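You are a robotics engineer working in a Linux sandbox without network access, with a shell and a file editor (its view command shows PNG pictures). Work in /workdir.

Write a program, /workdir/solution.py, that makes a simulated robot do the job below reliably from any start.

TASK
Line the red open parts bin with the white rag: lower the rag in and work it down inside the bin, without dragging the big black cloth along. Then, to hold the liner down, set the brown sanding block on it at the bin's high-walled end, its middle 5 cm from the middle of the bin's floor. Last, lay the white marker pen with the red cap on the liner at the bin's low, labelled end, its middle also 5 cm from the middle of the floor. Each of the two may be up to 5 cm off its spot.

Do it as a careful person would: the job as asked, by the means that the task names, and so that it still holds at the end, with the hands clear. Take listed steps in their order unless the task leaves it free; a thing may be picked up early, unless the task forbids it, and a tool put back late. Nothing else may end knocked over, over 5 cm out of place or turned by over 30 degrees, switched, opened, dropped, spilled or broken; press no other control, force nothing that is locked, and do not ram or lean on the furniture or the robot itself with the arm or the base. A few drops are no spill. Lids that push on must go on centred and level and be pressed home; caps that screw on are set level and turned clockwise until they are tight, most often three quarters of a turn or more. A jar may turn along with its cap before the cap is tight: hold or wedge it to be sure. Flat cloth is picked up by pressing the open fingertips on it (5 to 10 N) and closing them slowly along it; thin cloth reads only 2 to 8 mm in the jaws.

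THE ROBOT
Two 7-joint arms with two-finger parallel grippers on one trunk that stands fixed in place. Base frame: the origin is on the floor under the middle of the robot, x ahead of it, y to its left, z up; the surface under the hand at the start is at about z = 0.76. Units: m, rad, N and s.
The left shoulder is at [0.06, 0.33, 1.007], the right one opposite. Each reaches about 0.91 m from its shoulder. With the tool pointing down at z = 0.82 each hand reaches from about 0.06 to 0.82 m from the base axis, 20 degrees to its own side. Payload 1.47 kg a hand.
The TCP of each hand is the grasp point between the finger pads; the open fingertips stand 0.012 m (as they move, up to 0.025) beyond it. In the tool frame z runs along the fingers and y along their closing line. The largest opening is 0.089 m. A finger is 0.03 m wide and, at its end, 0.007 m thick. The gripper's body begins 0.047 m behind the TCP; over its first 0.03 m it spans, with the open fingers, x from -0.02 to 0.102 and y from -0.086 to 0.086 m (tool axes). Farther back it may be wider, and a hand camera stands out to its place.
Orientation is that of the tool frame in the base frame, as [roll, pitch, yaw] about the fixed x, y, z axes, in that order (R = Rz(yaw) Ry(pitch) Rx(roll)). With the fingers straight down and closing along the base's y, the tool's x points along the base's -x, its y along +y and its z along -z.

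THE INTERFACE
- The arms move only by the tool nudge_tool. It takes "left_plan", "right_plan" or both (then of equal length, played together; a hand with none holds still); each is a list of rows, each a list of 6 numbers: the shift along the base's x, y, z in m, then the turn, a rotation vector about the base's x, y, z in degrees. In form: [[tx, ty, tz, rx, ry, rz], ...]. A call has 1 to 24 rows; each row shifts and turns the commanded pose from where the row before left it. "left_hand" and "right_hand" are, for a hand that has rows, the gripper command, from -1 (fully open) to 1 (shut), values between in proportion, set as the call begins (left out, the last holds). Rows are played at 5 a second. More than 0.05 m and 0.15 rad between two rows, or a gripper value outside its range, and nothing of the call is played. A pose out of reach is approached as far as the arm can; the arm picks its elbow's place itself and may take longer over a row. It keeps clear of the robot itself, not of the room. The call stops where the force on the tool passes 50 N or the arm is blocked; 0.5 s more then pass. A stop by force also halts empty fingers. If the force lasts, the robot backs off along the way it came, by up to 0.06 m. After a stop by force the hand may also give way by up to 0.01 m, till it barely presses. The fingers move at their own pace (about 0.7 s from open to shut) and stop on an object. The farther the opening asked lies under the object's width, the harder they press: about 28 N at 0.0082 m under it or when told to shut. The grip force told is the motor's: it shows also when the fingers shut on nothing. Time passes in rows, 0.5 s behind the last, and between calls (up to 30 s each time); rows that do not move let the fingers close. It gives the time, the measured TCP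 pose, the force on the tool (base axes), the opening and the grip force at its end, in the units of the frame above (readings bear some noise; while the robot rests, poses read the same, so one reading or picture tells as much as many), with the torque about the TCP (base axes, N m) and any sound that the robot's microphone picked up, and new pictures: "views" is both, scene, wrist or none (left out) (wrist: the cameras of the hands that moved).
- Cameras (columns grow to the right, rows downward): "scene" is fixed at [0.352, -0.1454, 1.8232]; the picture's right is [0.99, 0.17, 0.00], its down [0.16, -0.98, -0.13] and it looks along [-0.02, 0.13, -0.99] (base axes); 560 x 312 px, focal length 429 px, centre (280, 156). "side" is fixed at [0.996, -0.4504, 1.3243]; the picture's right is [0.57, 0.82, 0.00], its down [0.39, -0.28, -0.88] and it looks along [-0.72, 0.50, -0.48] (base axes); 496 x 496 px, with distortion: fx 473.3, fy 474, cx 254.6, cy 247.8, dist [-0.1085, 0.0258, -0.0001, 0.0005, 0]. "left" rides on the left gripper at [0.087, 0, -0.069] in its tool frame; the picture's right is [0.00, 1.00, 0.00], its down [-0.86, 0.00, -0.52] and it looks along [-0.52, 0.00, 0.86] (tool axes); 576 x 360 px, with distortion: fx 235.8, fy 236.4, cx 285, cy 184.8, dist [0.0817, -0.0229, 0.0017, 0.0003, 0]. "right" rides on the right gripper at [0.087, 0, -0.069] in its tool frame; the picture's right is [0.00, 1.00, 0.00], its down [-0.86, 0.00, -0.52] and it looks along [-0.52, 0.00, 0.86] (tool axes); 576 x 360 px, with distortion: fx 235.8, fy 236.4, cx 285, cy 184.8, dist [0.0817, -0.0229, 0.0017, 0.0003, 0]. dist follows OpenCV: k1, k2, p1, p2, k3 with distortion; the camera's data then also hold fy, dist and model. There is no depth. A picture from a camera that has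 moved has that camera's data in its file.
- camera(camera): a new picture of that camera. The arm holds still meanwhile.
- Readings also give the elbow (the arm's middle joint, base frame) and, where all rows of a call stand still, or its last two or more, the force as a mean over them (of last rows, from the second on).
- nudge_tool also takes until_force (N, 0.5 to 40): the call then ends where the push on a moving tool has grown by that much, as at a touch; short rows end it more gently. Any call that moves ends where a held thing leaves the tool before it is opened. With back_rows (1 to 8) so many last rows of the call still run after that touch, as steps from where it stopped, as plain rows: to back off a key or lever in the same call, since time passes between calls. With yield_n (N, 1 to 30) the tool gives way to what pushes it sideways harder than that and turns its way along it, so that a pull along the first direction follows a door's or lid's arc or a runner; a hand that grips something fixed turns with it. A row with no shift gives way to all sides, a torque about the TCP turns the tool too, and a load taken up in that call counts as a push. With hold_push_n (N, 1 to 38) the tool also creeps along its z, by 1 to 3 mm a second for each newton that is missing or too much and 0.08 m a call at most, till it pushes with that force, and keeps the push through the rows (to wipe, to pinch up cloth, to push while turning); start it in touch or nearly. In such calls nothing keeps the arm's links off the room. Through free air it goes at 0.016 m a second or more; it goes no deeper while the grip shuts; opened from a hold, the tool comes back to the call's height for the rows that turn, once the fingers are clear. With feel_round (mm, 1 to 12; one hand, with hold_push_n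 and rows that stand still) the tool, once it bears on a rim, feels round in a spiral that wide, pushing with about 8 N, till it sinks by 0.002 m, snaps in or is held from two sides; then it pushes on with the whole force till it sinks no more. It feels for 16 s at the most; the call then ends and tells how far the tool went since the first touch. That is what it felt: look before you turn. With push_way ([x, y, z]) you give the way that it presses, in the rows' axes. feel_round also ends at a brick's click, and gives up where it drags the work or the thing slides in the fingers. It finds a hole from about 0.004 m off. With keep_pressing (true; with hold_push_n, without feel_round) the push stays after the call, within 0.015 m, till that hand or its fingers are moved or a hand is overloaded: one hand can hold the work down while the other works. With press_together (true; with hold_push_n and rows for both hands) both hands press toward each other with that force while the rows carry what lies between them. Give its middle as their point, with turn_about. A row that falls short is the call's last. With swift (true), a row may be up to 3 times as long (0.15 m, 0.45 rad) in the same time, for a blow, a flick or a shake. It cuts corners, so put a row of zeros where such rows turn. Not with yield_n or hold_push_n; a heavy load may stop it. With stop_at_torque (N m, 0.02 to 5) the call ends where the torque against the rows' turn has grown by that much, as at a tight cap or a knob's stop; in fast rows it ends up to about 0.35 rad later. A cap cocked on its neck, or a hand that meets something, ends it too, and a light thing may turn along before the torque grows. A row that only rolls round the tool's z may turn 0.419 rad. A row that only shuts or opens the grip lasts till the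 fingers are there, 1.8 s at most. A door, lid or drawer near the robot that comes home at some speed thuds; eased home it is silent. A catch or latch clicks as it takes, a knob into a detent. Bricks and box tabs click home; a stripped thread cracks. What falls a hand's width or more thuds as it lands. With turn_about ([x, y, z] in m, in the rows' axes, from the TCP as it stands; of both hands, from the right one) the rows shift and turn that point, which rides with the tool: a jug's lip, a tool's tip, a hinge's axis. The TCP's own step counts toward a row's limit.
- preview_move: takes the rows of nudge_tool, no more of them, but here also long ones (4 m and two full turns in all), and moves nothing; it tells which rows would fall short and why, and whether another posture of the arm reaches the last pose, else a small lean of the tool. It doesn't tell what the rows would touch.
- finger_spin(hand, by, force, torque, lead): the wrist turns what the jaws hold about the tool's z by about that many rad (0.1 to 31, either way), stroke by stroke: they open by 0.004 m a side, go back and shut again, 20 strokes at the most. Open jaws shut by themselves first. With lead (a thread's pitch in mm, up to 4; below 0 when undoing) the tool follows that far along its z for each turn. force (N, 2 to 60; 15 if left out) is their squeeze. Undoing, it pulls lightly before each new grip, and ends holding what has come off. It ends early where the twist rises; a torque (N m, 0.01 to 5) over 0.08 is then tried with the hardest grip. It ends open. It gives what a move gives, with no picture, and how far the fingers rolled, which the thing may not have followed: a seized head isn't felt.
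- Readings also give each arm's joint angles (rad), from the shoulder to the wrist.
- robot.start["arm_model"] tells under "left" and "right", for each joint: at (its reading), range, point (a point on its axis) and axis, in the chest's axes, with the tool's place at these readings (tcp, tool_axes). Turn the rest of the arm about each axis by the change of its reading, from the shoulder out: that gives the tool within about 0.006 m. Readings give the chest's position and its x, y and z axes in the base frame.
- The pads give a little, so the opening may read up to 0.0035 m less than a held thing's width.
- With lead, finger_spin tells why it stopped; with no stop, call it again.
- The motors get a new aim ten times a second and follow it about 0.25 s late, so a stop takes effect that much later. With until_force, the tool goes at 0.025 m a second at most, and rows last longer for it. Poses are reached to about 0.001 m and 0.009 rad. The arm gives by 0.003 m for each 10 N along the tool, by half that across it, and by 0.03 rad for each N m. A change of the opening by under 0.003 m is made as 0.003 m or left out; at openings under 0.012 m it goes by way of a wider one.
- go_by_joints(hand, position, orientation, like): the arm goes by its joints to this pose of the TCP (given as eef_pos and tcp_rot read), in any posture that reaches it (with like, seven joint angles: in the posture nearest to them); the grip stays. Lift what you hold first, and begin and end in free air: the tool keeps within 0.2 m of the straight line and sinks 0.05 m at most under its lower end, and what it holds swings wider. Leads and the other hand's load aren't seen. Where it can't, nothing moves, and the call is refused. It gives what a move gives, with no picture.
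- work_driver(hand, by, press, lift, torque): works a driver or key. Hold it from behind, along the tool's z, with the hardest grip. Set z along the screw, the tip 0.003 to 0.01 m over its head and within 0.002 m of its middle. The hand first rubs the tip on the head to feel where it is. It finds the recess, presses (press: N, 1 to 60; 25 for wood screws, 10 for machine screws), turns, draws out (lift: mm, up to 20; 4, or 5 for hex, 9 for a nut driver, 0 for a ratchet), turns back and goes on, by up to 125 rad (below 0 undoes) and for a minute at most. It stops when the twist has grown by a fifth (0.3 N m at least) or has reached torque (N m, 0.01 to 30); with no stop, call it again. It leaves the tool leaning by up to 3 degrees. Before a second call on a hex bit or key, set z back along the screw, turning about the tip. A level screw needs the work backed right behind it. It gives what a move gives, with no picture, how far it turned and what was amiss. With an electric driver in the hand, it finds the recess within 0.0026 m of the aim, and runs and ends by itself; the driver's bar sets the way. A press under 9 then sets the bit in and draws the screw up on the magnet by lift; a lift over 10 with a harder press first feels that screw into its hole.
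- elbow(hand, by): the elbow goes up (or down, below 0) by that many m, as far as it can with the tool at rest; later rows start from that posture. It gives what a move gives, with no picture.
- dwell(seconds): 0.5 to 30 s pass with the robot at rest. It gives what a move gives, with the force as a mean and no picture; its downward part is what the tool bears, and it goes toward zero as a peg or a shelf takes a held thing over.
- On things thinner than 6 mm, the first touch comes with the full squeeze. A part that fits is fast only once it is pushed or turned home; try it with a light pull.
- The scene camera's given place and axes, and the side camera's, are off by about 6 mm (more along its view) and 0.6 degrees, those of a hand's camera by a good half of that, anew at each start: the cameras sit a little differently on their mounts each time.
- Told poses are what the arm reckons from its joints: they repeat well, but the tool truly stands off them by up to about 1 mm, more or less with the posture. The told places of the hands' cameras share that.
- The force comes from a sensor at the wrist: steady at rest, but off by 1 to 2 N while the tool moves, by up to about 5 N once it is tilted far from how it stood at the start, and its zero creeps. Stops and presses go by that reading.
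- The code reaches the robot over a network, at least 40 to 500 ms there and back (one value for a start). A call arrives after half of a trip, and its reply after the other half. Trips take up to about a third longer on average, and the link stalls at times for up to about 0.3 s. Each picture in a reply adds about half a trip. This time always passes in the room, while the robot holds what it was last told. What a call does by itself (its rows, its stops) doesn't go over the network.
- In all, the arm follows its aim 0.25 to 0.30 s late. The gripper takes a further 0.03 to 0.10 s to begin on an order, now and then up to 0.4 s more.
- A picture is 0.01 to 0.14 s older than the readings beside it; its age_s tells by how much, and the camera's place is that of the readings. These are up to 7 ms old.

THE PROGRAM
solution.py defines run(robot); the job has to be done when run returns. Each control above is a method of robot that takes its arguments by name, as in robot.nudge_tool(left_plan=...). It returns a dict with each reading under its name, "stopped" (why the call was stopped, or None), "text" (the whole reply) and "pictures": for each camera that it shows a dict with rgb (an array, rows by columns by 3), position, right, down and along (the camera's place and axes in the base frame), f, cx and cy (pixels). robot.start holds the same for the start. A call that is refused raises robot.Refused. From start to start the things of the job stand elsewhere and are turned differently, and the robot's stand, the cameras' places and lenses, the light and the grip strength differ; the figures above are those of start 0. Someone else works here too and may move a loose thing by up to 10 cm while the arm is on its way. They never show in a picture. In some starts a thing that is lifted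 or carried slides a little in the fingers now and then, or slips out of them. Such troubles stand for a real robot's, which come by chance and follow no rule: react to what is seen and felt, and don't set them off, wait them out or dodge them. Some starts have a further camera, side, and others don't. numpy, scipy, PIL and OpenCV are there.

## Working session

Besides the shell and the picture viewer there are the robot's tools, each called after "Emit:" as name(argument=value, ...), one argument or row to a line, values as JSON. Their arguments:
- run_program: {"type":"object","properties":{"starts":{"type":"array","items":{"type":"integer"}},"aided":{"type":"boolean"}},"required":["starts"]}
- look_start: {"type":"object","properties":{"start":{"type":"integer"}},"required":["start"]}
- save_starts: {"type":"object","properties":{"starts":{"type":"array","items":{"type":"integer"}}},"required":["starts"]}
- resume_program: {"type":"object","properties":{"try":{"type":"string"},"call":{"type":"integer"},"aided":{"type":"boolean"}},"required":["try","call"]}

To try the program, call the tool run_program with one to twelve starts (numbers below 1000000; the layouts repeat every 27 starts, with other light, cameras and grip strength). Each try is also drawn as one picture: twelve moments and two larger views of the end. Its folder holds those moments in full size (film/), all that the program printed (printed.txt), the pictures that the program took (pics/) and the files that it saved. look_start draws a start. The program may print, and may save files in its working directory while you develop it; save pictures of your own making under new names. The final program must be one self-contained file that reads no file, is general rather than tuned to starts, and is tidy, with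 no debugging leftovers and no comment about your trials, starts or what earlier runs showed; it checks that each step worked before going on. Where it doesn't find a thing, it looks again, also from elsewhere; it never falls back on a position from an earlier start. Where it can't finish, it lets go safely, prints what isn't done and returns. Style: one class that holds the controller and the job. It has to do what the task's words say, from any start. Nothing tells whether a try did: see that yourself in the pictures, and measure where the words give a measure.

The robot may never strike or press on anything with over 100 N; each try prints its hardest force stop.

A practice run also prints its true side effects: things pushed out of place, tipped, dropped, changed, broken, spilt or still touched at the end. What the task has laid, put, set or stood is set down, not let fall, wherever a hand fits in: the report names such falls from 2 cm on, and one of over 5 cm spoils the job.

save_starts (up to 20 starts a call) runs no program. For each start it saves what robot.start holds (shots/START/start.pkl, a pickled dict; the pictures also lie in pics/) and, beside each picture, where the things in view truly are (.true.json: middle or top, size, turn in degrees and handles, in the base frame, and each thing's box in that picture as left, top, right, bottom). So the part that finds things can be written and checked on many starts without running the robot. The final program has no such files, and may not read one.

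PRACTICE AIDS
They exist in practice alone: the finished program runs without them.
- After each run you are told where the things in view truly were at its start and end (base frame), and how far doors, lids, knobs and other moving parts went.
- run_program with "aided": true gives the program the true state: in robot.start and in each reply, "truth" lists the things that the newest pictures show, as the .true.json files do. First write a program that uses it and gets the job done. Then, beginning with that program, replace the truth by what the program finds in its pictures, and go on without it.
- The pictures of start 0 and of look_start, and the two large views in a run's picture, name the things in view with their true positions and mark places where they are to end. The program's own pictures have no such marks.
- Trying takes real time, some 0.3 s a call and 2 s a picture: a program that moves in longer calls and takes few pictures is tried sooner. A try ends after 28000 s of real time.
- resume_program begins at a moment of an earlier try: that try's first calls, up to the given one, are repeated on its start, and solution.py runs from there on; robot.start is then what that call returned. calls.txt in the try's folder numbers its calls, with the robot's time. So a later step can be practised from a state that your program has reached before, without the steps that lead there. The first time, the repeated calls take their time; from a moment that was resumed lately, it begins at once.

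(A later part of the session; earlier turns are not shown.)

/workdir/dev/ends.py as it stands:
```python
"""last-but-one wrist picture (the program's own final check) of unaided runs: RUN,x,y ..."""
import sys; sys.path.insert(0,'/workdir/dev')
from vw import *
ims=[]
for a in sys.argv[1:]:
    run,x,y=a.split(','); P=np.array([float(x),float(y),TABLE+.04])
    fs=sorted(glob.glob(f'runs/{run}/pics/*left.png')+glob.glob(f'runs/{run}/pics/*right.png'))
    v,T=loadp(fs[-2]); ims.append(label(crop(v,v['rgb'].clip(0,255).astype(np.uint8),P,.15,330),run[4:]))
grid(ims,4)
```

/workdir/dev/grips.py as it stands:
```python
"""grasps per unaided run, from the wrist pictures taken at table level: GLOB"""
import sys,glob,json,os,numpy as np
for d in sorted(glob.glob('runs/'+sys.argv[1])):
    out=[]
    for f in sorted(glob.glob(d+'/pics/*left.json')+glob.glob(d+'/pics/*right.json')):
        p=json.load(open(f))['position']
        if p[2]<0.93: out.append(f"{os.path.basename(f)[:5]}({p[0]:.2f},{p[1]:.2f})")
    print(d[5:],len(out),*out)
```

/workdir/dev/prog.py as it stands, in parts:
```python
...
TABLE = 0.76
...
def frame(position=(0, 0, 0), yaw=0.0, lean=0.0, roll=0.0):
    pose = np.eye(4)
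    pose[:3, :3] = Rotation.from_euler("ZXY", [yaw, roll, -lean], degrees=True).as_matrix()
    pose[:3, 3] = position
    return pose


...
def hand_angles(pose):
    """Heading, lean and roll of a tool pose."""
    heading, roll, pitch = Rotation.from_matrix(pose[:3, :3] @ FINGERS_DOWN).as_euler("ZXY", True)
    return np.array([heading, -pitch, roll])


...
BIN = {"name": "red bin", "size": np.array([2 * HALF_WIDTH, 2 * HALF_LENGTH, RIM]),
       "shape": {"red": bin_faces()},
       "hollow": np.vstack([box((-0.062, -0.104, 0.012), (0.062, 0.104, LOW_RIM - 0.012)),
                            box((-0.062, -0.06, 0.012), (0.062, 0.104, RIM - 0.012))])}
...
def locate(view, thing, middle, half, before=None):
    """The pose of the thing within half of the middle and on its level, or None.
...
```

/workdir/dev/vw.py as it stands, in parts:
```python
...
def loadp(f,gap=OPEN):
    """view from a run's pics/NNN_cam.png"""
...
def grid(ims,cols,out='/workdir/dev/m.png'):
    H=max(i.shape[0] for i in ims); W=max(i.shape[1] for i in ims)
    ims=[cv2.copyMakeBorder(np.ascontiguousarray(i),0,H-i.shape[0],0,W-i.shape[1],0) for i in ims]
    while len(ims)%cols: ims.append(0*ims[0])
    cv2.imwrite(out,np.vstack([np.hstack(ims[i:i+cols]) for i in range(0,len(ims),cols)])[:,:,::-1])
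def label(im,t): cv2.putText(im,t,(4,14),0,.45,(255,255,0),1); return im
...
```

Emit:
run_program(
  starts=[130,131,132,133,134,135,136,137,138,139,140,141],
)

```text
start 130: the program ran to its end; ended at 314 s after 158 calls; force stops 0; side effects: none; picture: runs/042_start130/film.png
truly, at the start (base frame, m): white rag middle [0.728, -0.085, 0.771], its own corners [[0.571, -0.084, 0.762], [0.65, -0.143, 0.761], [0.902, -0.166, 0.761], [0.785, 0.019, 0.761]], 90% lying open; red parts bin middle [0.34, -0.042, 0.822], turned -17.0 degrees; sanding block middle [0.393, -0.384, 0.775], turned 67.0 degrees; reject bin top [0.34, -0.042, 0.764], turned -17.0 degrees; marker pen middle [0.288, 0.169, 0.769], turned -9.0 degrees
truly, at the end (base frame, m): white rag middle [0.352, -0.023, 0.773], its own corners [[0.313, -0.067, 0.768], [0.397, -0.02, 0.77], [0.372, -0.169, 0.805], [0.278, -0.012, 0.786]], 49% lying open; red parts bin middle [0.34, -0.042, 0.823], turned -17.0 degrees; sanding block middle [0.35, -0.002, 0.788], turned 122.0 degrees; reject bin top [0.34, -0.042, 0.764], turned -17.0 degrees; marker pen middle [0.332, -0.093, 0.775], turned -65.0 degrees; sander lever middle [0.63, -0.471, 0.867], turned to -11.0 degrees (shut -11.0, open 1.0); air sander middle [0.63, -0.484, 0.818], turned -90.0 degrees
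truly, parts that move: sander lever turns from -11 (shut) to 1 (open) degrees: -11 at the start, -11 to -11 on the way, -11 at the end; sander pad turns from 0 (shut) to 360 (open) degrees: -0 at the start, -0 to -0 on the way, -0 at the end
The sanding block is set down 0.8 cm from its spot.
The marker pen is set down 0.8 cm from its spot.
The job is done. The liner covers 78 % of the bin's floor.

start 131: the program ran to its end; ended at 264 s after 136 calls; force stops 0; side effects: none; picture: runs/042_start131/film.png
truly, at the start (base frame, m): white rag middle [0.778, -0.035, 0.771], its own corners [[0.621, -0.034, 0.762], [0.7, -0.093, 0.761], [0.952, -0.116, 0.761], [0.835, 0.069, 0.761]], 90% lying open; red parts bin middle [0.41, -0.006, 0.822], turned -101.0 degrees; sanding block middle [0.503, -0.198, 0.775], turned 12.0 degrees; reject bin top [0.41, -0.006, 0.764], turned -101.0 degrees; marker pen middle [0.359, 0.191, 0.769], turned 100.0 degrees
truly, at the end (base frame, m): white rag middle [0.458, -0.01, 0.787], its own corners [[0.484, -0.009, 0.855], [0.506, -0.076, 0.813], [0.289, -0.05, 0.765], [0.444, 0.034, 0.798]], 57% lying open; red parts bin middle [0.41, -0.006, 0.823], turned -101.0 degrees; sanding block middle [0.452, -0.01, 0.784], turned 37.0 degrees; reject bin top [0.41, -0.006, 0.764], turned -101.0 degrees; marker pen middle [0.362, -0.009, 0.774], turned 32.0 degrees
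truly, parts that move: sander lever turns from -11 (shut) to 1 (open) degrees: -11 at the start, -11 to -11 on the way, -11 at the end; sander pad turns from 0 (shut) to 360 (open) degrees: -0 at the start, -0 to -0 on the way, -0 at the end
The sanding block is set down 1.0 cm from its spot.
The marker pen is set down 1.1 cm from its spot.
The job is done. The liner covers 91 % of the bin's floor.

start 132: the program ran to its end; ended at 359 s after 153 calls; force stops 0; side effects: none; picture: runs/042_start132/film.png
truly, at the start (base frame, m): white rag middle [0.678, -0.035, 0.771], its own corners [[0.521, -0.034, 0.762], [0.6, -0.093, 0.761], [0.852, -0.116, 0.761], [0.735, 0.069, 0.761]], 90% lying open; red parts bin middle [0.341, 0.095, 0.822], turned 48.0 degrees; sanding block middle [0.515, -0.211, 0.775], turned 179.0 degrees; reject bin top [0.341, 0.095, 0.764], turned 48.0 degrees; marker pen middle [0.233, 0.316, 0.769], turned 81.0 degrees
truly, at the end (base frame, m): white rag middle [0.322, 0.1, 0.776], its own corners [[0.27, 0.151, 0.804], [0.306, 0.193, 0.764], [0.452, 0.06, 0.826], [0.333, 0.042, 0.823]], 62% lying open; red parts bin middle [0.341, 0.095, 0.823], turned 48.0 degrees; sanding block middle [0.314, 0.127, 0.784], turned -90.0 degrees; reject bin top [0.341, 0.095, 0.764], turned 48.0 degrees; marker pen middle [0.37, 0.056, 0.774], turned 95.0 degrees; sander lever middle [0.58, -0.421, 0.867], turned to -11.0 degrees (shut -11.0, open 1.0); air sander middle [0.58, -0.434, 0.818], turned -90.0 degrees; sanded steel tube middle [0.62, 0.45, 0.798], turned -14.0 degrees
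truly, parts that move: sander lever turns from -11 (shut) to 1 (open) degrees: -11 at the start, -11 to -11 on the way, -11 at the end; sander pad turns from 0 (shut) to 360 (open) degrees: -0 at the start, -0 to -0 on the way, -0 at the end; blow gun trigger turns from 0 (shut) to 15 (open) degrees: -0 at the start, -0 to -0 on the way, -0 at the end
The sanding block is set down 1.1 cm from its spot.
The marker pen is set down 1.0 cm from its spot.
The job is done. The liner covers 95 % of the bin's floor.

start 133: the program ran to its end; ended at 250 s after 127 calls; force stops 0; side effects: none; picture: runs/042_start133/film.png
truly, at the start (base frame, m): white rag middle [0.778, -0.085, 0.771], its own corners [[0.621, -0.084, 0.762], [0.7, -0.143, 0.761], [0.952, -0.166, 0.761], [0.835, 0.019, 0.761]], 90% lying open; red parts bin middle [0.47, -0.056, 0.822], turned 6.0 degrees; sanding block middle [0.664, -0.251, 0.775], turned 89.0 degrees; reject bin top [0.47, -0.056, 0.764], turned 6.0 degrees; marker pen middle [0.314, 0.224, 0.769], turned 65.0 degrees
truly, at the end (base frame, m): white rag middle [0.454, -0.023, 0.777], its own corners [[0.48, 0.015, 0.769], [0.49, 0.047, 0.805], [0.548, -0.158, 0.788], [0.421, -0.052, 0.823]], 59% lying open; red parts bin middle [0.47, -0.056, 0.823], turned 6.0 degrees; sanding block middle [0.464, -0.019, 0.783], turned 142.0 degrees; reject bin top [0.47, -0.056, 0.764], turned 6.0 degrees; marker pen middle [0.484, -0.102, 0.777], turned -43.0 degrees; sander lever middle [0.68, -0.471, 0.867], turned to -11.0 degrees (shut -11.0, open 1.0)
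truly, parts that move: sander lever turns from -11 (shut) to 1 (open) degrees: -11 at the start, -11 to -11 on the way, -11 at the end; sander pad turns from 0 (shut) to 360 (open) degrees: -0 at the start, -0 to -0 on the way, -0 at the end
The sanding block is set down 1.1 cm from its spot.
The marker pen is set down 1.1 cm from its spot.
The job is done. The liner covers 92 % of the bin's floor.

start 134: the program ran to its end; ended at 341 s after 178 calls; force stops 0; side effects: none; picture: runs/042_start134/film.png
truly, at the start (base frame, m): white rag middle [0.728, 0.015, 0.771], its own corners [[0.571, 0.016, 0.762], [0.65, -0.043, 0.761], [0.902, -0.066, 0.761], [0.785, 0.119, 0.761]], 90% lying open; red parts bin middle [0.304, 0.107, 0.822], turned 0.0 degrees; sanding block middle [0.37, -0.123, 0.775], turned -29.0 degrees; reject bin top [0.304, 0.107, 0.764], turned 0.0 degrees; marker pen middle [0.378, 0.348, 0.769], turned -135.0 degrees
truly, at the end (base frame, m): white rag middle [0.303, 0.137, 0.781], its own corners [[0.292, 0.196, 0.852], [0.346, 0.218, 0.783], [0.374, -0.002, 0.834], [0.241, 0.089, 0.781]], 61% lying open; red parts bin middle [0.304, 0.107, 0.823], turned 0.0 degrees; sanding block middle [0.31, 0.151, 0.785], turned 42.0 degrees; reject bin top [0.304, 0.107, 0.764], turned 0.0 degrees; marker pen middle [0.312, 0.056, 0.775], turned -131.0 degrees; sander lever middle [0.63, -0.371, 0.867], turned to -11.0 degrees (shut -11.0, open 1.0)
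truly, parts that move: sander lever turns from -11 (shut) to 1 (open) degrees: -11 at the start, -11 to -11 on the way, -11 at the end; sander pad turns from 0 (shut) to 360 (open) degrees: -0 at the start, -0 to -0 on the way, -0 at the end
The sanding block is set down 0.8 cm from its spot.
The marker pen is set down 0.8 cm from its spot.
The job is done. The liner covers 91 % of the bin's floor.

start 135: the program ran to its end; ended at 358 s after 175 calls; force stops 0; side effects: none; picture: runs/042_start135/film.png
truly, at the start (base frame, m): white rag middle [0.678, -0.035, 0.771], its own corners [[0.521, -0.034, 0.762], [0.6, -0.093, 0.761], [0.852, -0.116, 0.761], [0.735, 0.069, 0.761]], 90% lying open; red parts bin middle [0.329, -0.041, 0.822], turned -100.0 degrees; sanding block middle [0.519, -0.211, 0.775], turned 15.0 degrees; reject bin top [0.329, -0.041, 0.764], turned -100.0 degrees; marker pen middle [0.278, 0.226, 0.769], turned 146.0 degrees; sander lever middle [0.58, -0.421, 0.867], turned to -11.0 degrees (shut -11.0, open 1.0)
truly, at the end (base frame, m): white rag middle [0.362, -0.043, 0.782], its own corners [[0.418, -0.023, 0.774], [0.413, -0.087, 0.81], [0.207, -0.088, 0.809], [0.319, 0.008, 0.826]], 59% lying open; red parts bin middle [0.329, -0.041, 0.823], turned -100.0 degrees; sanding block middle [0.365, -0.046, 0.782], turned 38.0 degrees; reject bin top [0.329, -0.041, 0.764], turned -100.0 degrees; marker pen middle [0.277, -0.04, 0.774], turned 35.0 degrees; sander lever middle [0.58, -0.421, 0.867], turned to -11.0 degrees (shut -11.0, open 1.0); air sander middle [0.58, -0.434, 0.818], turned -90.0 degrees; sanded steel tube middle [0.62, 0.45, 0.798], turned -14.0 degrees
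truly, parts that move: sander lever turns from -11 (shut) to 1 (open) degrees: -11 at the start, -11 to -11 on the way, -11 at the end; sander pad turns from 0 (shut) to 360 (open) degrees: -0 at the start, -0 to -0 on the way, -0 at the end; blow gun trigger turns from 0 (shut) to 15 (open) degrees: -0 at the start, -0 to -0 on the way, -0 at the end
The sanding block is set down 1.5 cm from its spot.
The marker pen is set down 0.6 cm from its spot.
The job is done. The liner covers 92 % of the bin's floor.

start 136: the program ran to its end; ended at 280 s after 157 calls; force stops 0; side effects: none; picture: runs/042_start136/film.png
truly, at the start (base frame, m): white rag middle [0.728, -0.085, 0.771], its own corners [[0.571, -0.084, 0.762], [0.65, -0.143, 0.761], [0.902, -0.166, 0.761], [0.785, 0.019, 0.761]], 90% lying open; red parts bin middle [0.409, -0.095, 0.822], turned -158.0 degrees; sanding block middle [0.447, -0.414, 0.775], turned 24.0 degrees; reject bin top [0.409, -0.095, 0.764], turned -158.0 degrees; marker pen middle [0.3, 0.176, 0.769], turned 150.0 degrees
truly, at the end (base frame, m): white rag middle [0.436, -0.124, 0.774], its own corners [[0.455, -0.125, 0.767], [0.432, -0.196, 0.805], [0.308, -0.014, 0.791], [0.451, -0.077, 0.804]], 61% lying open; red parts bin middle [0.409, -0.095, 0.823], turned -158.0 degrees; sanding block middle [0.427, -0.131, 0.782], turned -21.0 degrees; reject bin top [0.409, -0.095, 0.764], turned -158.0 degrees; marker pen middle [0.397, -0.042, 0.774], turned 157.0 degrees; sander lever middle [0.63, -0.471, 0.867], turned to -11.0 degrees (shut -11.0, open 1.0); air sander middle [0.63, -0.484, 0.818], turned -90.0 degrees
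truly, parts that move: sander lever turns from -11 (shut) to 1 (open) degrees: -11 at the start, -11 to -11 on the way, -11 at the end; sander pad turns from 0 (shut) to 360 (open) degrees: -0 at the start, -0 to -0 on the way, -0 at the end; blow gun trigger turns from 0 (shut) to 15 (open) degrees: -0 at the start, -0 to -0 on the way, -0 at the end
The sanding block is set down 1.2 cm from its spot.
The marker pen is set down 0.6 cm from its spot.
The job is done. The liner covers 92 % of the bin's floor.

start 137: the program ran to its end; ended at 260 s after 135 calls; force stops 0; side effects: none; picture: runs/042_start137/film.png
truly, at the start (base frame, m): white rag middle [0.728, -0.035, 0.771], its own corners [[0.571, -0.034, 0.762], [0.65, -0.093, 0.761], [0.902, -0.116, 0.761], [0.785, 0.069, 0.761]], 90% lying open; red parts bin middle [0.414, 0.066, 0.822], turned -18.0 degrees; sanding block middle [0.456, -0.193, 0.775], turned 7.0 degrees; reject bin top [0.414, 0.066, 0.764], turned -18.0 degrees; marker pen middle [0.446, 0.3, 0.769], turned -93.0 degrees
truly, at the end (base frame, m): white rag middle [0.42, 0.093, 0.78], its own corners [[0.406, 0.135, 0.811], [0.482, 0.161, 0.783], [0.449, -0.056, 0.837], [0.361, 0.044, 0.803]], 62% lying open; red parts bin middle [0.414, 0.066, 0.823], turned -17.0 degrees; sanding block middle [0.433, 0.109, 0.782], turned 25.0 degrees; reject bin top [0.414, 0.066, 0.764], turned -17.0 degrees; marker pen middle [0.393, 0.018, 0.775], turned -148.0 degrees; sander lever middle [0.63, -0.421, 0.867], turned to -11.0 degrees (shut -11.0, open 1.0); air sander middle [0.63, -0.434, 0.818], turned -90.0 degrees
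truly, parts that move: sander lever turns from -11 (shut) to 1 (open) degrees: -11 at the start, -11 to -11 on the way, -11 at the end; sander pad turns from 0 (shut) to 360 (open) degrees: -0 at the start, -0 to -0 on the way, -0 at the end
The sanding block is set down 0.5 cm from its spot.
The marker pen is set down 0.3 cm from its spot.
The job is done. The liner covers 93 % of the bin's floor.

start 138: the program ran to its end; ended at 265 s after 137 calls; force stops 0; side effects: none; picture: runs/042_start138/film.png
truly, at the start (base frame, m): white rag middle [0.728, -0.035, 0.771], its own corners [[0.571, -0.034, 0.762], [0.65, -0.093, 0.761], [0.902, -0.116, 0.761], [0.785, 0.069, 0.761]], 90% lying open; red parts bin middle [0.394, -0.058, 0.822], turned -79.0 degrees; sanding block middle [0.432, -0.225, 0.775], turned -157.0 degrees; reject bin top [0.394, -0.058, 0.764], turned -79.0 degrees; marker pen middle [0.29, 0.161, 0.769], turned 67.0 degrees
truly, at the end (base frame, m): white rag middle [0.438, -0.041, 0.785], its own corners [[0.458, -0.034, 0.843], [0.508, -0.08, 0.812], [0.299, -0.145, 0.773], [0.409, -0.009, 0.796]], 58% lying open; red parts bin middle [0.394, -0.058, 0.823], turned -79.0 degrees; sanding block middle [0.434, -0.045, 0.783], turned -122.0 degrees; reject bin top [0.394, -0.058, 0.764], turned -79.0 degrees; marker pen middle [0.347, -0.075, 0.774], turned -124.0 degrees; sander lever middle [0.63, -0.421, 0.867], turned to -11.0 degrees (shut -11.0, open 1.0)
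truly, parts that move: sander lever turns from -11 (shut) to 1 (open) degrees: -11 at the start, -11 to -11 on the way, -11 at the end; sander pad turns from 0 (shut) to 360 (open) degrees: -0 at the start, -0 to -0 on the way, -0 at the end
The sanding block is set down 1.4 cm from its spot.
The marker pen is set down 1.1 cm from its spot.
The job is done. The liner covers 88 % of the bin's floor.

start 139: the program ran to its end; ended at 277 s after 125 calls; force stops 0; side effects: none; picture: runs/042_start139/film.png
truly, at the start (base frame, m): white rag middle [0.678, -0.085, 0.771], its own corners [[0.521, -0.084, 0.762], [0.6, -0.143, 0.761], [0.852, -0.166, 0.761], [0.735, 0.019, 0.761]], 90% lying open; red parts bin middle [0.261, -0.077, 0.822], turned -177.0 degrees; sanding block middle [0.372, -0.309, 0.775], turned -22.0 degrees; reject bin top [0.261, -0.077, 0.764], turned -177.0 degrees; marker pen middle [0.339, 0.182, 0.769], turned 105.0 degrees
truly, at the end (base frame, m): white rag middle [0.268, -0.115, 0.781], its own corners [[0.283, -0.148, 0.799], [0.227, -0.177, 0.814], [0.195, 0.032, 0.808], [0.316, -0.081, 0.78]], 58% lying open; red parts bin middle [0.261, -0.077, 0.823], turned -177.0 degrees; sanding block middle [0.269, -0.115, 0.782], turned -41.0 degrees; reject bin top [0.261, -0.077, 0.764], turned -177.0 degrees; marker pen middle [0.267, -0.026, 0.776], turned 135.0 degrees; sander lever middle [0.58, -0.471, 0.867], turned to -11.0 degrees (shut -11.0, open 1.0); air sander middle [0.58, -0.484, 0.818], turned -90.0 degrees; sander pad middle [0.58, -0.46, 0.768], turned to -0.0 degrees (shut 0.0, open 360.0); used P240 sanding disc middle [0.58, -0.46, 0.76], turned -90.0 degrees
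truly, parts that move: sander lever turns from -11 (shut) to 1 (open) degrees: -11 at the start, -11 to -11 on the way, -11 at the end; sander pad turns from 0 (shut) to 360 (open) degrees: -0 at the start, -0 to -0 on the way, -0 at the end
The sanding block is set down 1.2 cm from its spot.
The marker pen is set down 0.8 cm from its spot.
The job is done. The liner covers 91 % of the bin's floor.

start 140: the program ran to its end; ended at 254 s after 125 calls; force stops 0; side effects: none; picture: runs/042_start140/film.png
truly, at the start (base frame, m): white rag middle [0.728, -0.035, 0.771], its own corners [[0.571, -0.034, 0.762], [0.65, -0.093, 0.761], [0.902, -0.116, 0.761], [0.785, 0.069, 0.761]], 90% lying open; red parts bin middle [0.382, -0.05, 0.822], turned -106.0 degrees; sanding block middle [0.629, -0.283, 0.775], turned -23.0 degrees; reject bin top [0.382, -0.05, 0.764], turned -106.0 degrees; marker pen middle [0.4, 0.119, 0.769], turned 13.0 degrees
truly, at the end (base frame, m): white rag middle [0.402, -0.063, 0.773], its own corners [[0.351, -0.031, 0.77], [0.407, -0.111, 0.773], [0.268, -0.071, 0.813], [0.423, 0.013, 0.783]], 49% lying open; red parts bin middle [0.39, -0.05, 0.823], turned -105.0 degrees; sanding block middle [0.43, -0.057, 0.788], turned -148.0 degrees; reject bin top [0.39, -0.05, 0.764], turned -105.0 degrees; marker pen middle [0.344, -0.027, 0.775], turned 27.0 degrees; sander lever middle [0.63, -0.421, 0.867], turned to -11.0 degrees (shut -11.0, open 1.0); air sander middle [0.63, -0.434, 0.818], turned -90.0 degrees
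truly, parts that move: sander lever turns from -11 (shut) to 1 (open) degrees: -11 at the start, -11 to -11 on the way, -11 at the end; sander pad turns from 0 (shut) to 360 (open) degrees: -0 at the start, -0 to -0 on the way, -0 at the end; blow gun trigger turns from 0 (shut) to 15 (open) degrees: -0 at the start, -0 to -0 on the way, -0 at the end
The sanding block is set down 0.7 cm from its spot.
The marker pen is set down 1.1 cm from its spot.
The job is done. The liner covers 79 % of the bin's floor.

start 141: the program ran to its end; ended at 263 s after 133 calls; force stops 0; side effects: none; picture: runs/042_start141/film.png
truly, at the start (base frame, m): white rag middle [0.778, -0.035, 0.771], its own corners [[0.621, -0.034, 0.762], [0.7, -0.093, 0.761], [0.952, -0.116, 0.761], [0.835, 0.069, 0.761]], 90% lying open; red parts bin middle [0.421, -0.033, 0.822], turned 81.0 degrees; sanding block middle [0.448, -0.329, 0.775], turned 174.0 degrees; reject bin top [0.421, -0.033, 0.764], turned 81.0 degrees; marker pen middle [0.412, 0.231, 0.769], turned -87.0 degrees
truly, at the end (base frame, m): white rag middle [0.386, -0.028, 0.782], its own corners [[0.347, -0.017, 0.843], [0.327, 0.035, 0.79], [0.538, 0.014, 0.826], [0.412, -0.101, 0.774]], 61% lying open; red parts bin middle [0.421, -0.033, 0.823], turned 81.0 degrees; sanding block middle [0.381, -0.02, 0.783], turned -56.0 degrees; reject bin top [0.421, -0.033, 0.764], turned 81.0 degrees; marker pen middle [0.468, -0.048, 0.774], turned -50.0 degrees
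truly, parts that move: sander lever turns from -11 (shut) to 1 (open) degrees: -11 at the start, -11 to -11 on the way, -11 at the end; sander pad turns from 0 (shut) to 360 (open) degrees: -0 at the start, -0 to -0 on the way, -0 at the end; blow gun trigger turns from 0 (shut) to 15 (open) degrees: -0 at the start, -0 to -0 on the way, -0 at the end
The sanding block is set down 1.0 cm from its spot.
The marker pen is set down 0.8 cm from its spot.
The job is done. The liner covers 93 % of the bin's floor.
```

```bash
cd /workdir; cmp solution.py dev/prog_v7.py && echo "solution = v7"; python3 - <<'EOF'
import numpy as np
D={130:((.34,-.042),-17,(.35,-.002),(.332,-.093),[[0.313,-0.067,0.768],[0.397,-0.02,0.77],[0.372,-0.169,0.805],[0.278,-0.012,0.786]]),
131:((.41,-.006),-101,(.452,-.01),(.362,-.009),[[0.484,-0.009,0.855],[0.506,-0.076,0.813],[0.289,-0.05,0.765],[0.444,0.034,0.798]]),
132:((.341,.095),48,(.314,.127),(.37,.056),[[0.27,0.151,0.804],[0.306,0.193,0.764],[0.452,0.06,0.826],[0.333,0.042,0.823]]),
133:((.47,-.056),6,(.464,-.019),(.484,-.102),[[0.48,0.015,0.769],[0.49,0.047,0.805],[0.548,-0.158,0.788],[0.421,-0.052,0.823]]),
134:((.304,.107),0,(.31,.151),(.312,.056),[[0.292,0.196,0.852],[0.346,0.218,0.783],[0.374,-0.002,0.834],[0.241,0.089,0.781]]),
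135:((.329,-.041),-100,(.365,-.046),(.277,-.04),[[0.418,-0.023,0.774],[0.413,-0.087,0.81],[0.207,-0.088,0.809],[0.319,0.008,0.826]]),
136:((.409,-.095),-158,(.427,-.131),(.397,-.042),[[0.455,-0.125,0.767],[0.432,-0.196,0.805],[0.308,-0.014,0.791],[0.451,-0.077,0.804]]),
137:((.414,.066),-17,(.433,.109),(.393,.018),[[0.406,0.135,0.811],[0.482,0.161,0.783],[0.449,-0.056,0.837],[0.361,0.044,0.803]]),
138:((.394,-.058),-79,(.434,-.045),(.347,-.075),[[0.458,-0.034,0.843],[0.508,-0.08,0.812],[0.299,-0.145,0.773],[0.409,-0.009,0.796]]),
139:((.261,-.077),-177,(.269,-.115),(.267,-.026),[[0.283,-0.148,0.799],[0.227,-0.177,0.814],[0.195,0.032,0.808],[0.316,-0.081,0.78]]),
140:((.39,-.05),-105,(.43,-.057),(.344,-.027),[[0.351,-0.031,0.77],[0.407,-0.111,0.773],[0.268,-0.071,0.813],[0.423,0.013,0.783]]),
141:((.421,-.033),81,(.381,-.02),(.468,-.048),[[0.347,-0.017,0.843],[0.327,0.035,0.79],[0.538,0.014,0.826],[0.412,-0.101,0.774]])}
for k,(b,y,bl,pn,c) in D.items():
    a=np.radians(y); U=np.array([np.cos(a),np.sin(a)]); V=np.array([-U[1],U[0]]); b=np.array(b)
    loc=np.array([[(np.array(p[:2])-b)@U,(np.array(p[:2])-b)@V,p[2]-.76] for p in c])
    print(k,'block %.1f'%(100*np.linalg.norm(bl-b-.05*V)),'pen %.1f cm'%(100*np.linalg.norm(pn-b+.05*V)),'|u| %.3f |v| %.3f top %.3f'%(abs(loc[:,0]).max(),abs(loc[:,1]).max(),loc[:,2].max()),'low corner',loc[2].round(3))
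open('/tmp/args','w').write(' '.join(f'042_start{k},{v[0][0]},{v[0][1]}' for k,v in D.items()))
EOF
python3 dev/ends.py $(cat /tmp/args); python3 dev/grips.py '042_*' | cut -c1-160
```

```text
solution = v7
130 block 0.9 pen 0.7 cm |u| 0.068 |v| 0.112 top 0.045 low corner [ 0.068 -0.112  0.045]
131 block 0.9 pen 1.3 cm |u| 0.066 |v| 0.110 top 0.095 low corner [ 0.066 -0.11   0.005]
132 block 1.0 pen 1.0 cm |u| 0.049 |v| 0.106 top 0.066 low corner [ 0.048 -0.106  0.066]
133 block 1.3 pen 1.0 cm |u| 0.067 |v| 0.110 top 0.063 low corner [ 0.067 -0.11   0.028]
134 block 0.8 pen 0.8 cm |u| 0.070 |v| 0.111 top 0.092 low corner [ 0.07  -0.109  0.074]
135 block 1.4 pen 0.8 cm |u| 0.067 |v| 0.112 top 0.066 low corner [ 0.067 -0.112  0.049]
136 block 1.0 pen 0.9 cm |u| 0.063 |v| 0.113 top 0.045 low corner [ 0.063 -0.113  0.031]
137 block 0.7 pen 0.6 cm |u| 0.069 |v| 0.111 top 0.077 low corner [ 0.069 -0.106  0.077]
138 block 1.0 pen 0.8 cm |u| 0.067 |v| 0.110 top 0.083 low corner [ 0.067 -0.11   0.013]
139 block 1.3 pen 0.9 cm |u| 0.060 |v| 0.112 top 0.054 low corner [ 0.06  -0.112  0.048]
140 block 1.0 pen 1.0 cm |u| 0.069 |v| 0.112 top 0.053 low corner [ 0.052 -0.112  0.053]
141 block 1.1 pen 0.8 cm |u| 0.069 |v| 0.108 top 0.083 low corner [ 0.065 -0.108  0.066]
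042_start130 3 107_r(0.42,-0.32) 126_r(0.41,-0.17) 164_l(0.35,0.16)
042_start131 2 087_r(0.57,-0.18) 141_l(0.43,0.09)
042_start132 2 119_r(0.59,-0.21) 165_l(0.26,0.23)
042_start133 2 090_r(0.66,-0.18) 130_l(0.34,0.29)
042_start134 3 136_r(0.38,-0.24) 150_r(0.38,-0.24) 187_l(0.42,0.39)
042_start135 2 129_r(0.65,-0.27) 186_l(0.34,0.20)
042_start136 4 086_r(0.52,-0.38) 105_r(0.50,-0.37) 148_l(0.36,0.14) 162_l(0.37,0.14)
042_start137 2 100_r(0.53,-0.19) 140_l(0.44,0.23)
042_start138 2 103_r(0.42,-0.23) 142_l(0.32,0.22)
042_start139 2 089_r(0.44,-0.33) 129_l(0.35,0.12)
042_start140 2 092_r(0.56,-0.26) 130_l(0.46,0.14)
042_start141 2 098_r(0.52,-0.34) 138_l(0.42,0.16)
```

View /workdir/dev/m.png

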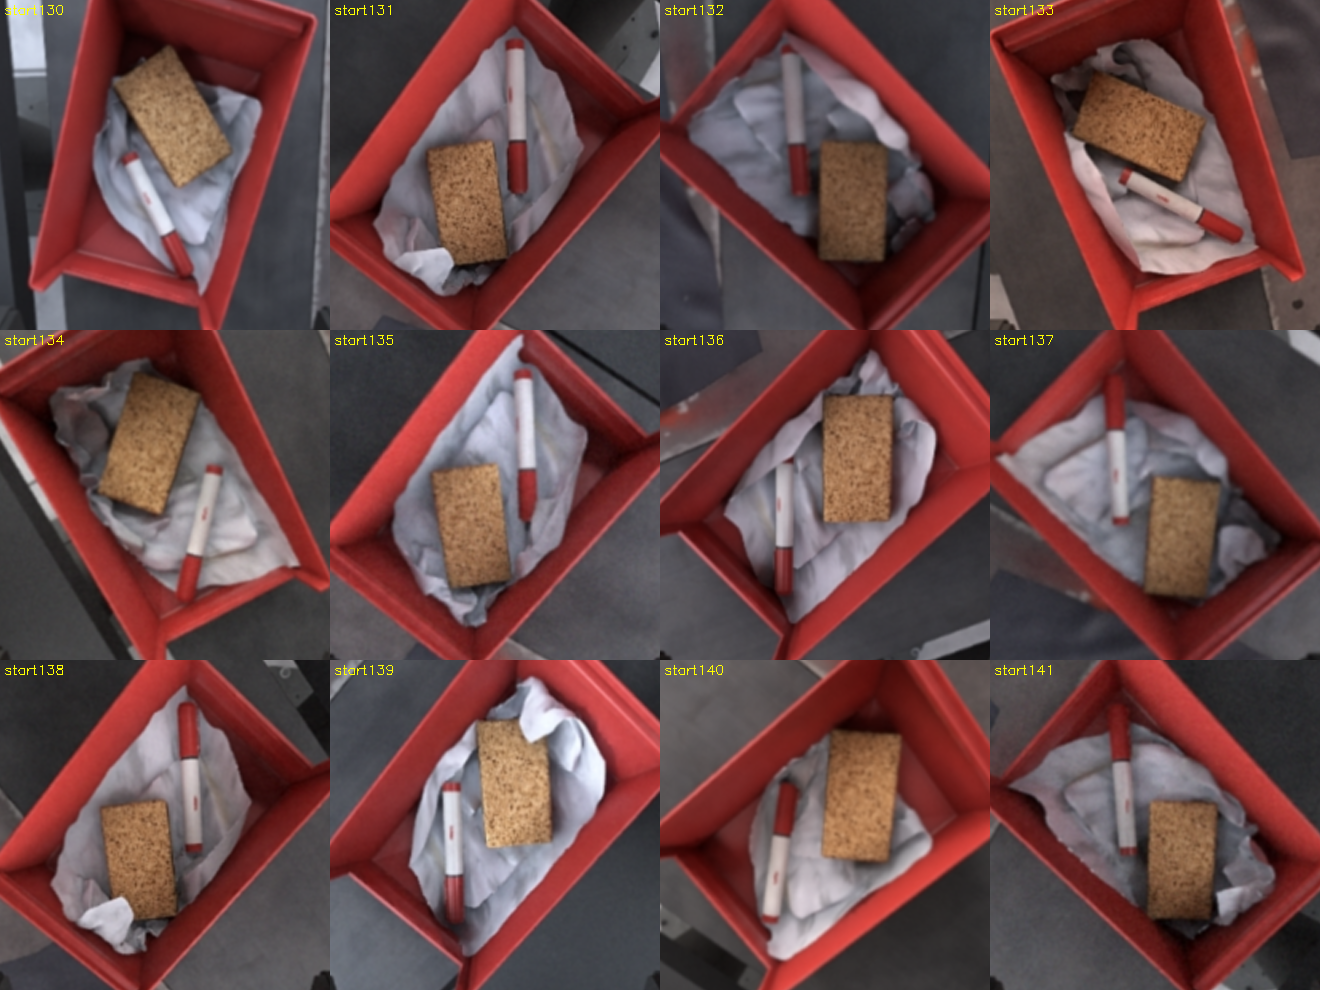

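```bash
cd /workdir; python3 - <<'EOF'
import sys; sys.path.insert(0,'dev')
from vw import *
import json
ims=[]
for run,hand,lo,hi in (('042_start130','right',107,126),('042_start134','right',136,150),('042_start136','right',86,105),('042_start136','left',148,162)):
    fs=[f for f in sorted(glob.glob(f'runs/{run}/pics/*{hand}.png')) if lo<=int(os.path.basename(f)[:3])<=hi]
    row=[label(cv2.resize(cv2.imread(f)[:,:,::-1].copy(),(192,120),interpolation=cv2.INTER_AREA),f'{run[9:]} {os.path.basename(f)[:3]}') for f in fs[:5]]
    ims+=row+[0*row[0]]*(5-len(row))
grid(ims,5)
B=frame((.385,-.05,TABLE),-106); out=[]
for f in sorted(glob.glob('runs/042_start140/pics/*scene.png')+glob.glob('runs/042_start140/pics/*right.png'))[2:]:
    v,T=loadp(f)
    if T is None or np.linalg.norm(v['position'][:2]-B[:2,3])>.14 or v['position'][2]<1.07: continue
    P=locate(v,BIN,B[:3,3],.25,B)
    if P is not None: out.append(f"{os.path.basename(f)[:3]}:x{P[0,3]:.3f}/h{hand_angles(T)[0]:.0f}")
print(*out)
EOF
```

```text
008:x0.380/h176 011:x0.381/h132 016:x0.378/h-49 017:x0.378/h-49 018:x0.378/h-49 061:x0.390/h78 077:x0.389/h5 078:x0.389/h5 107:x0.390/h32 108:x0.391/h32
```

View /workdir/dev/m.png

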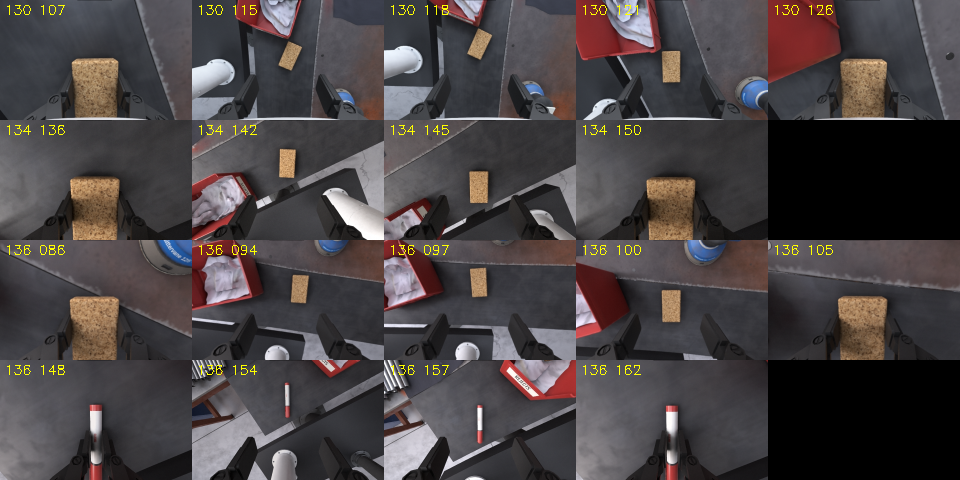

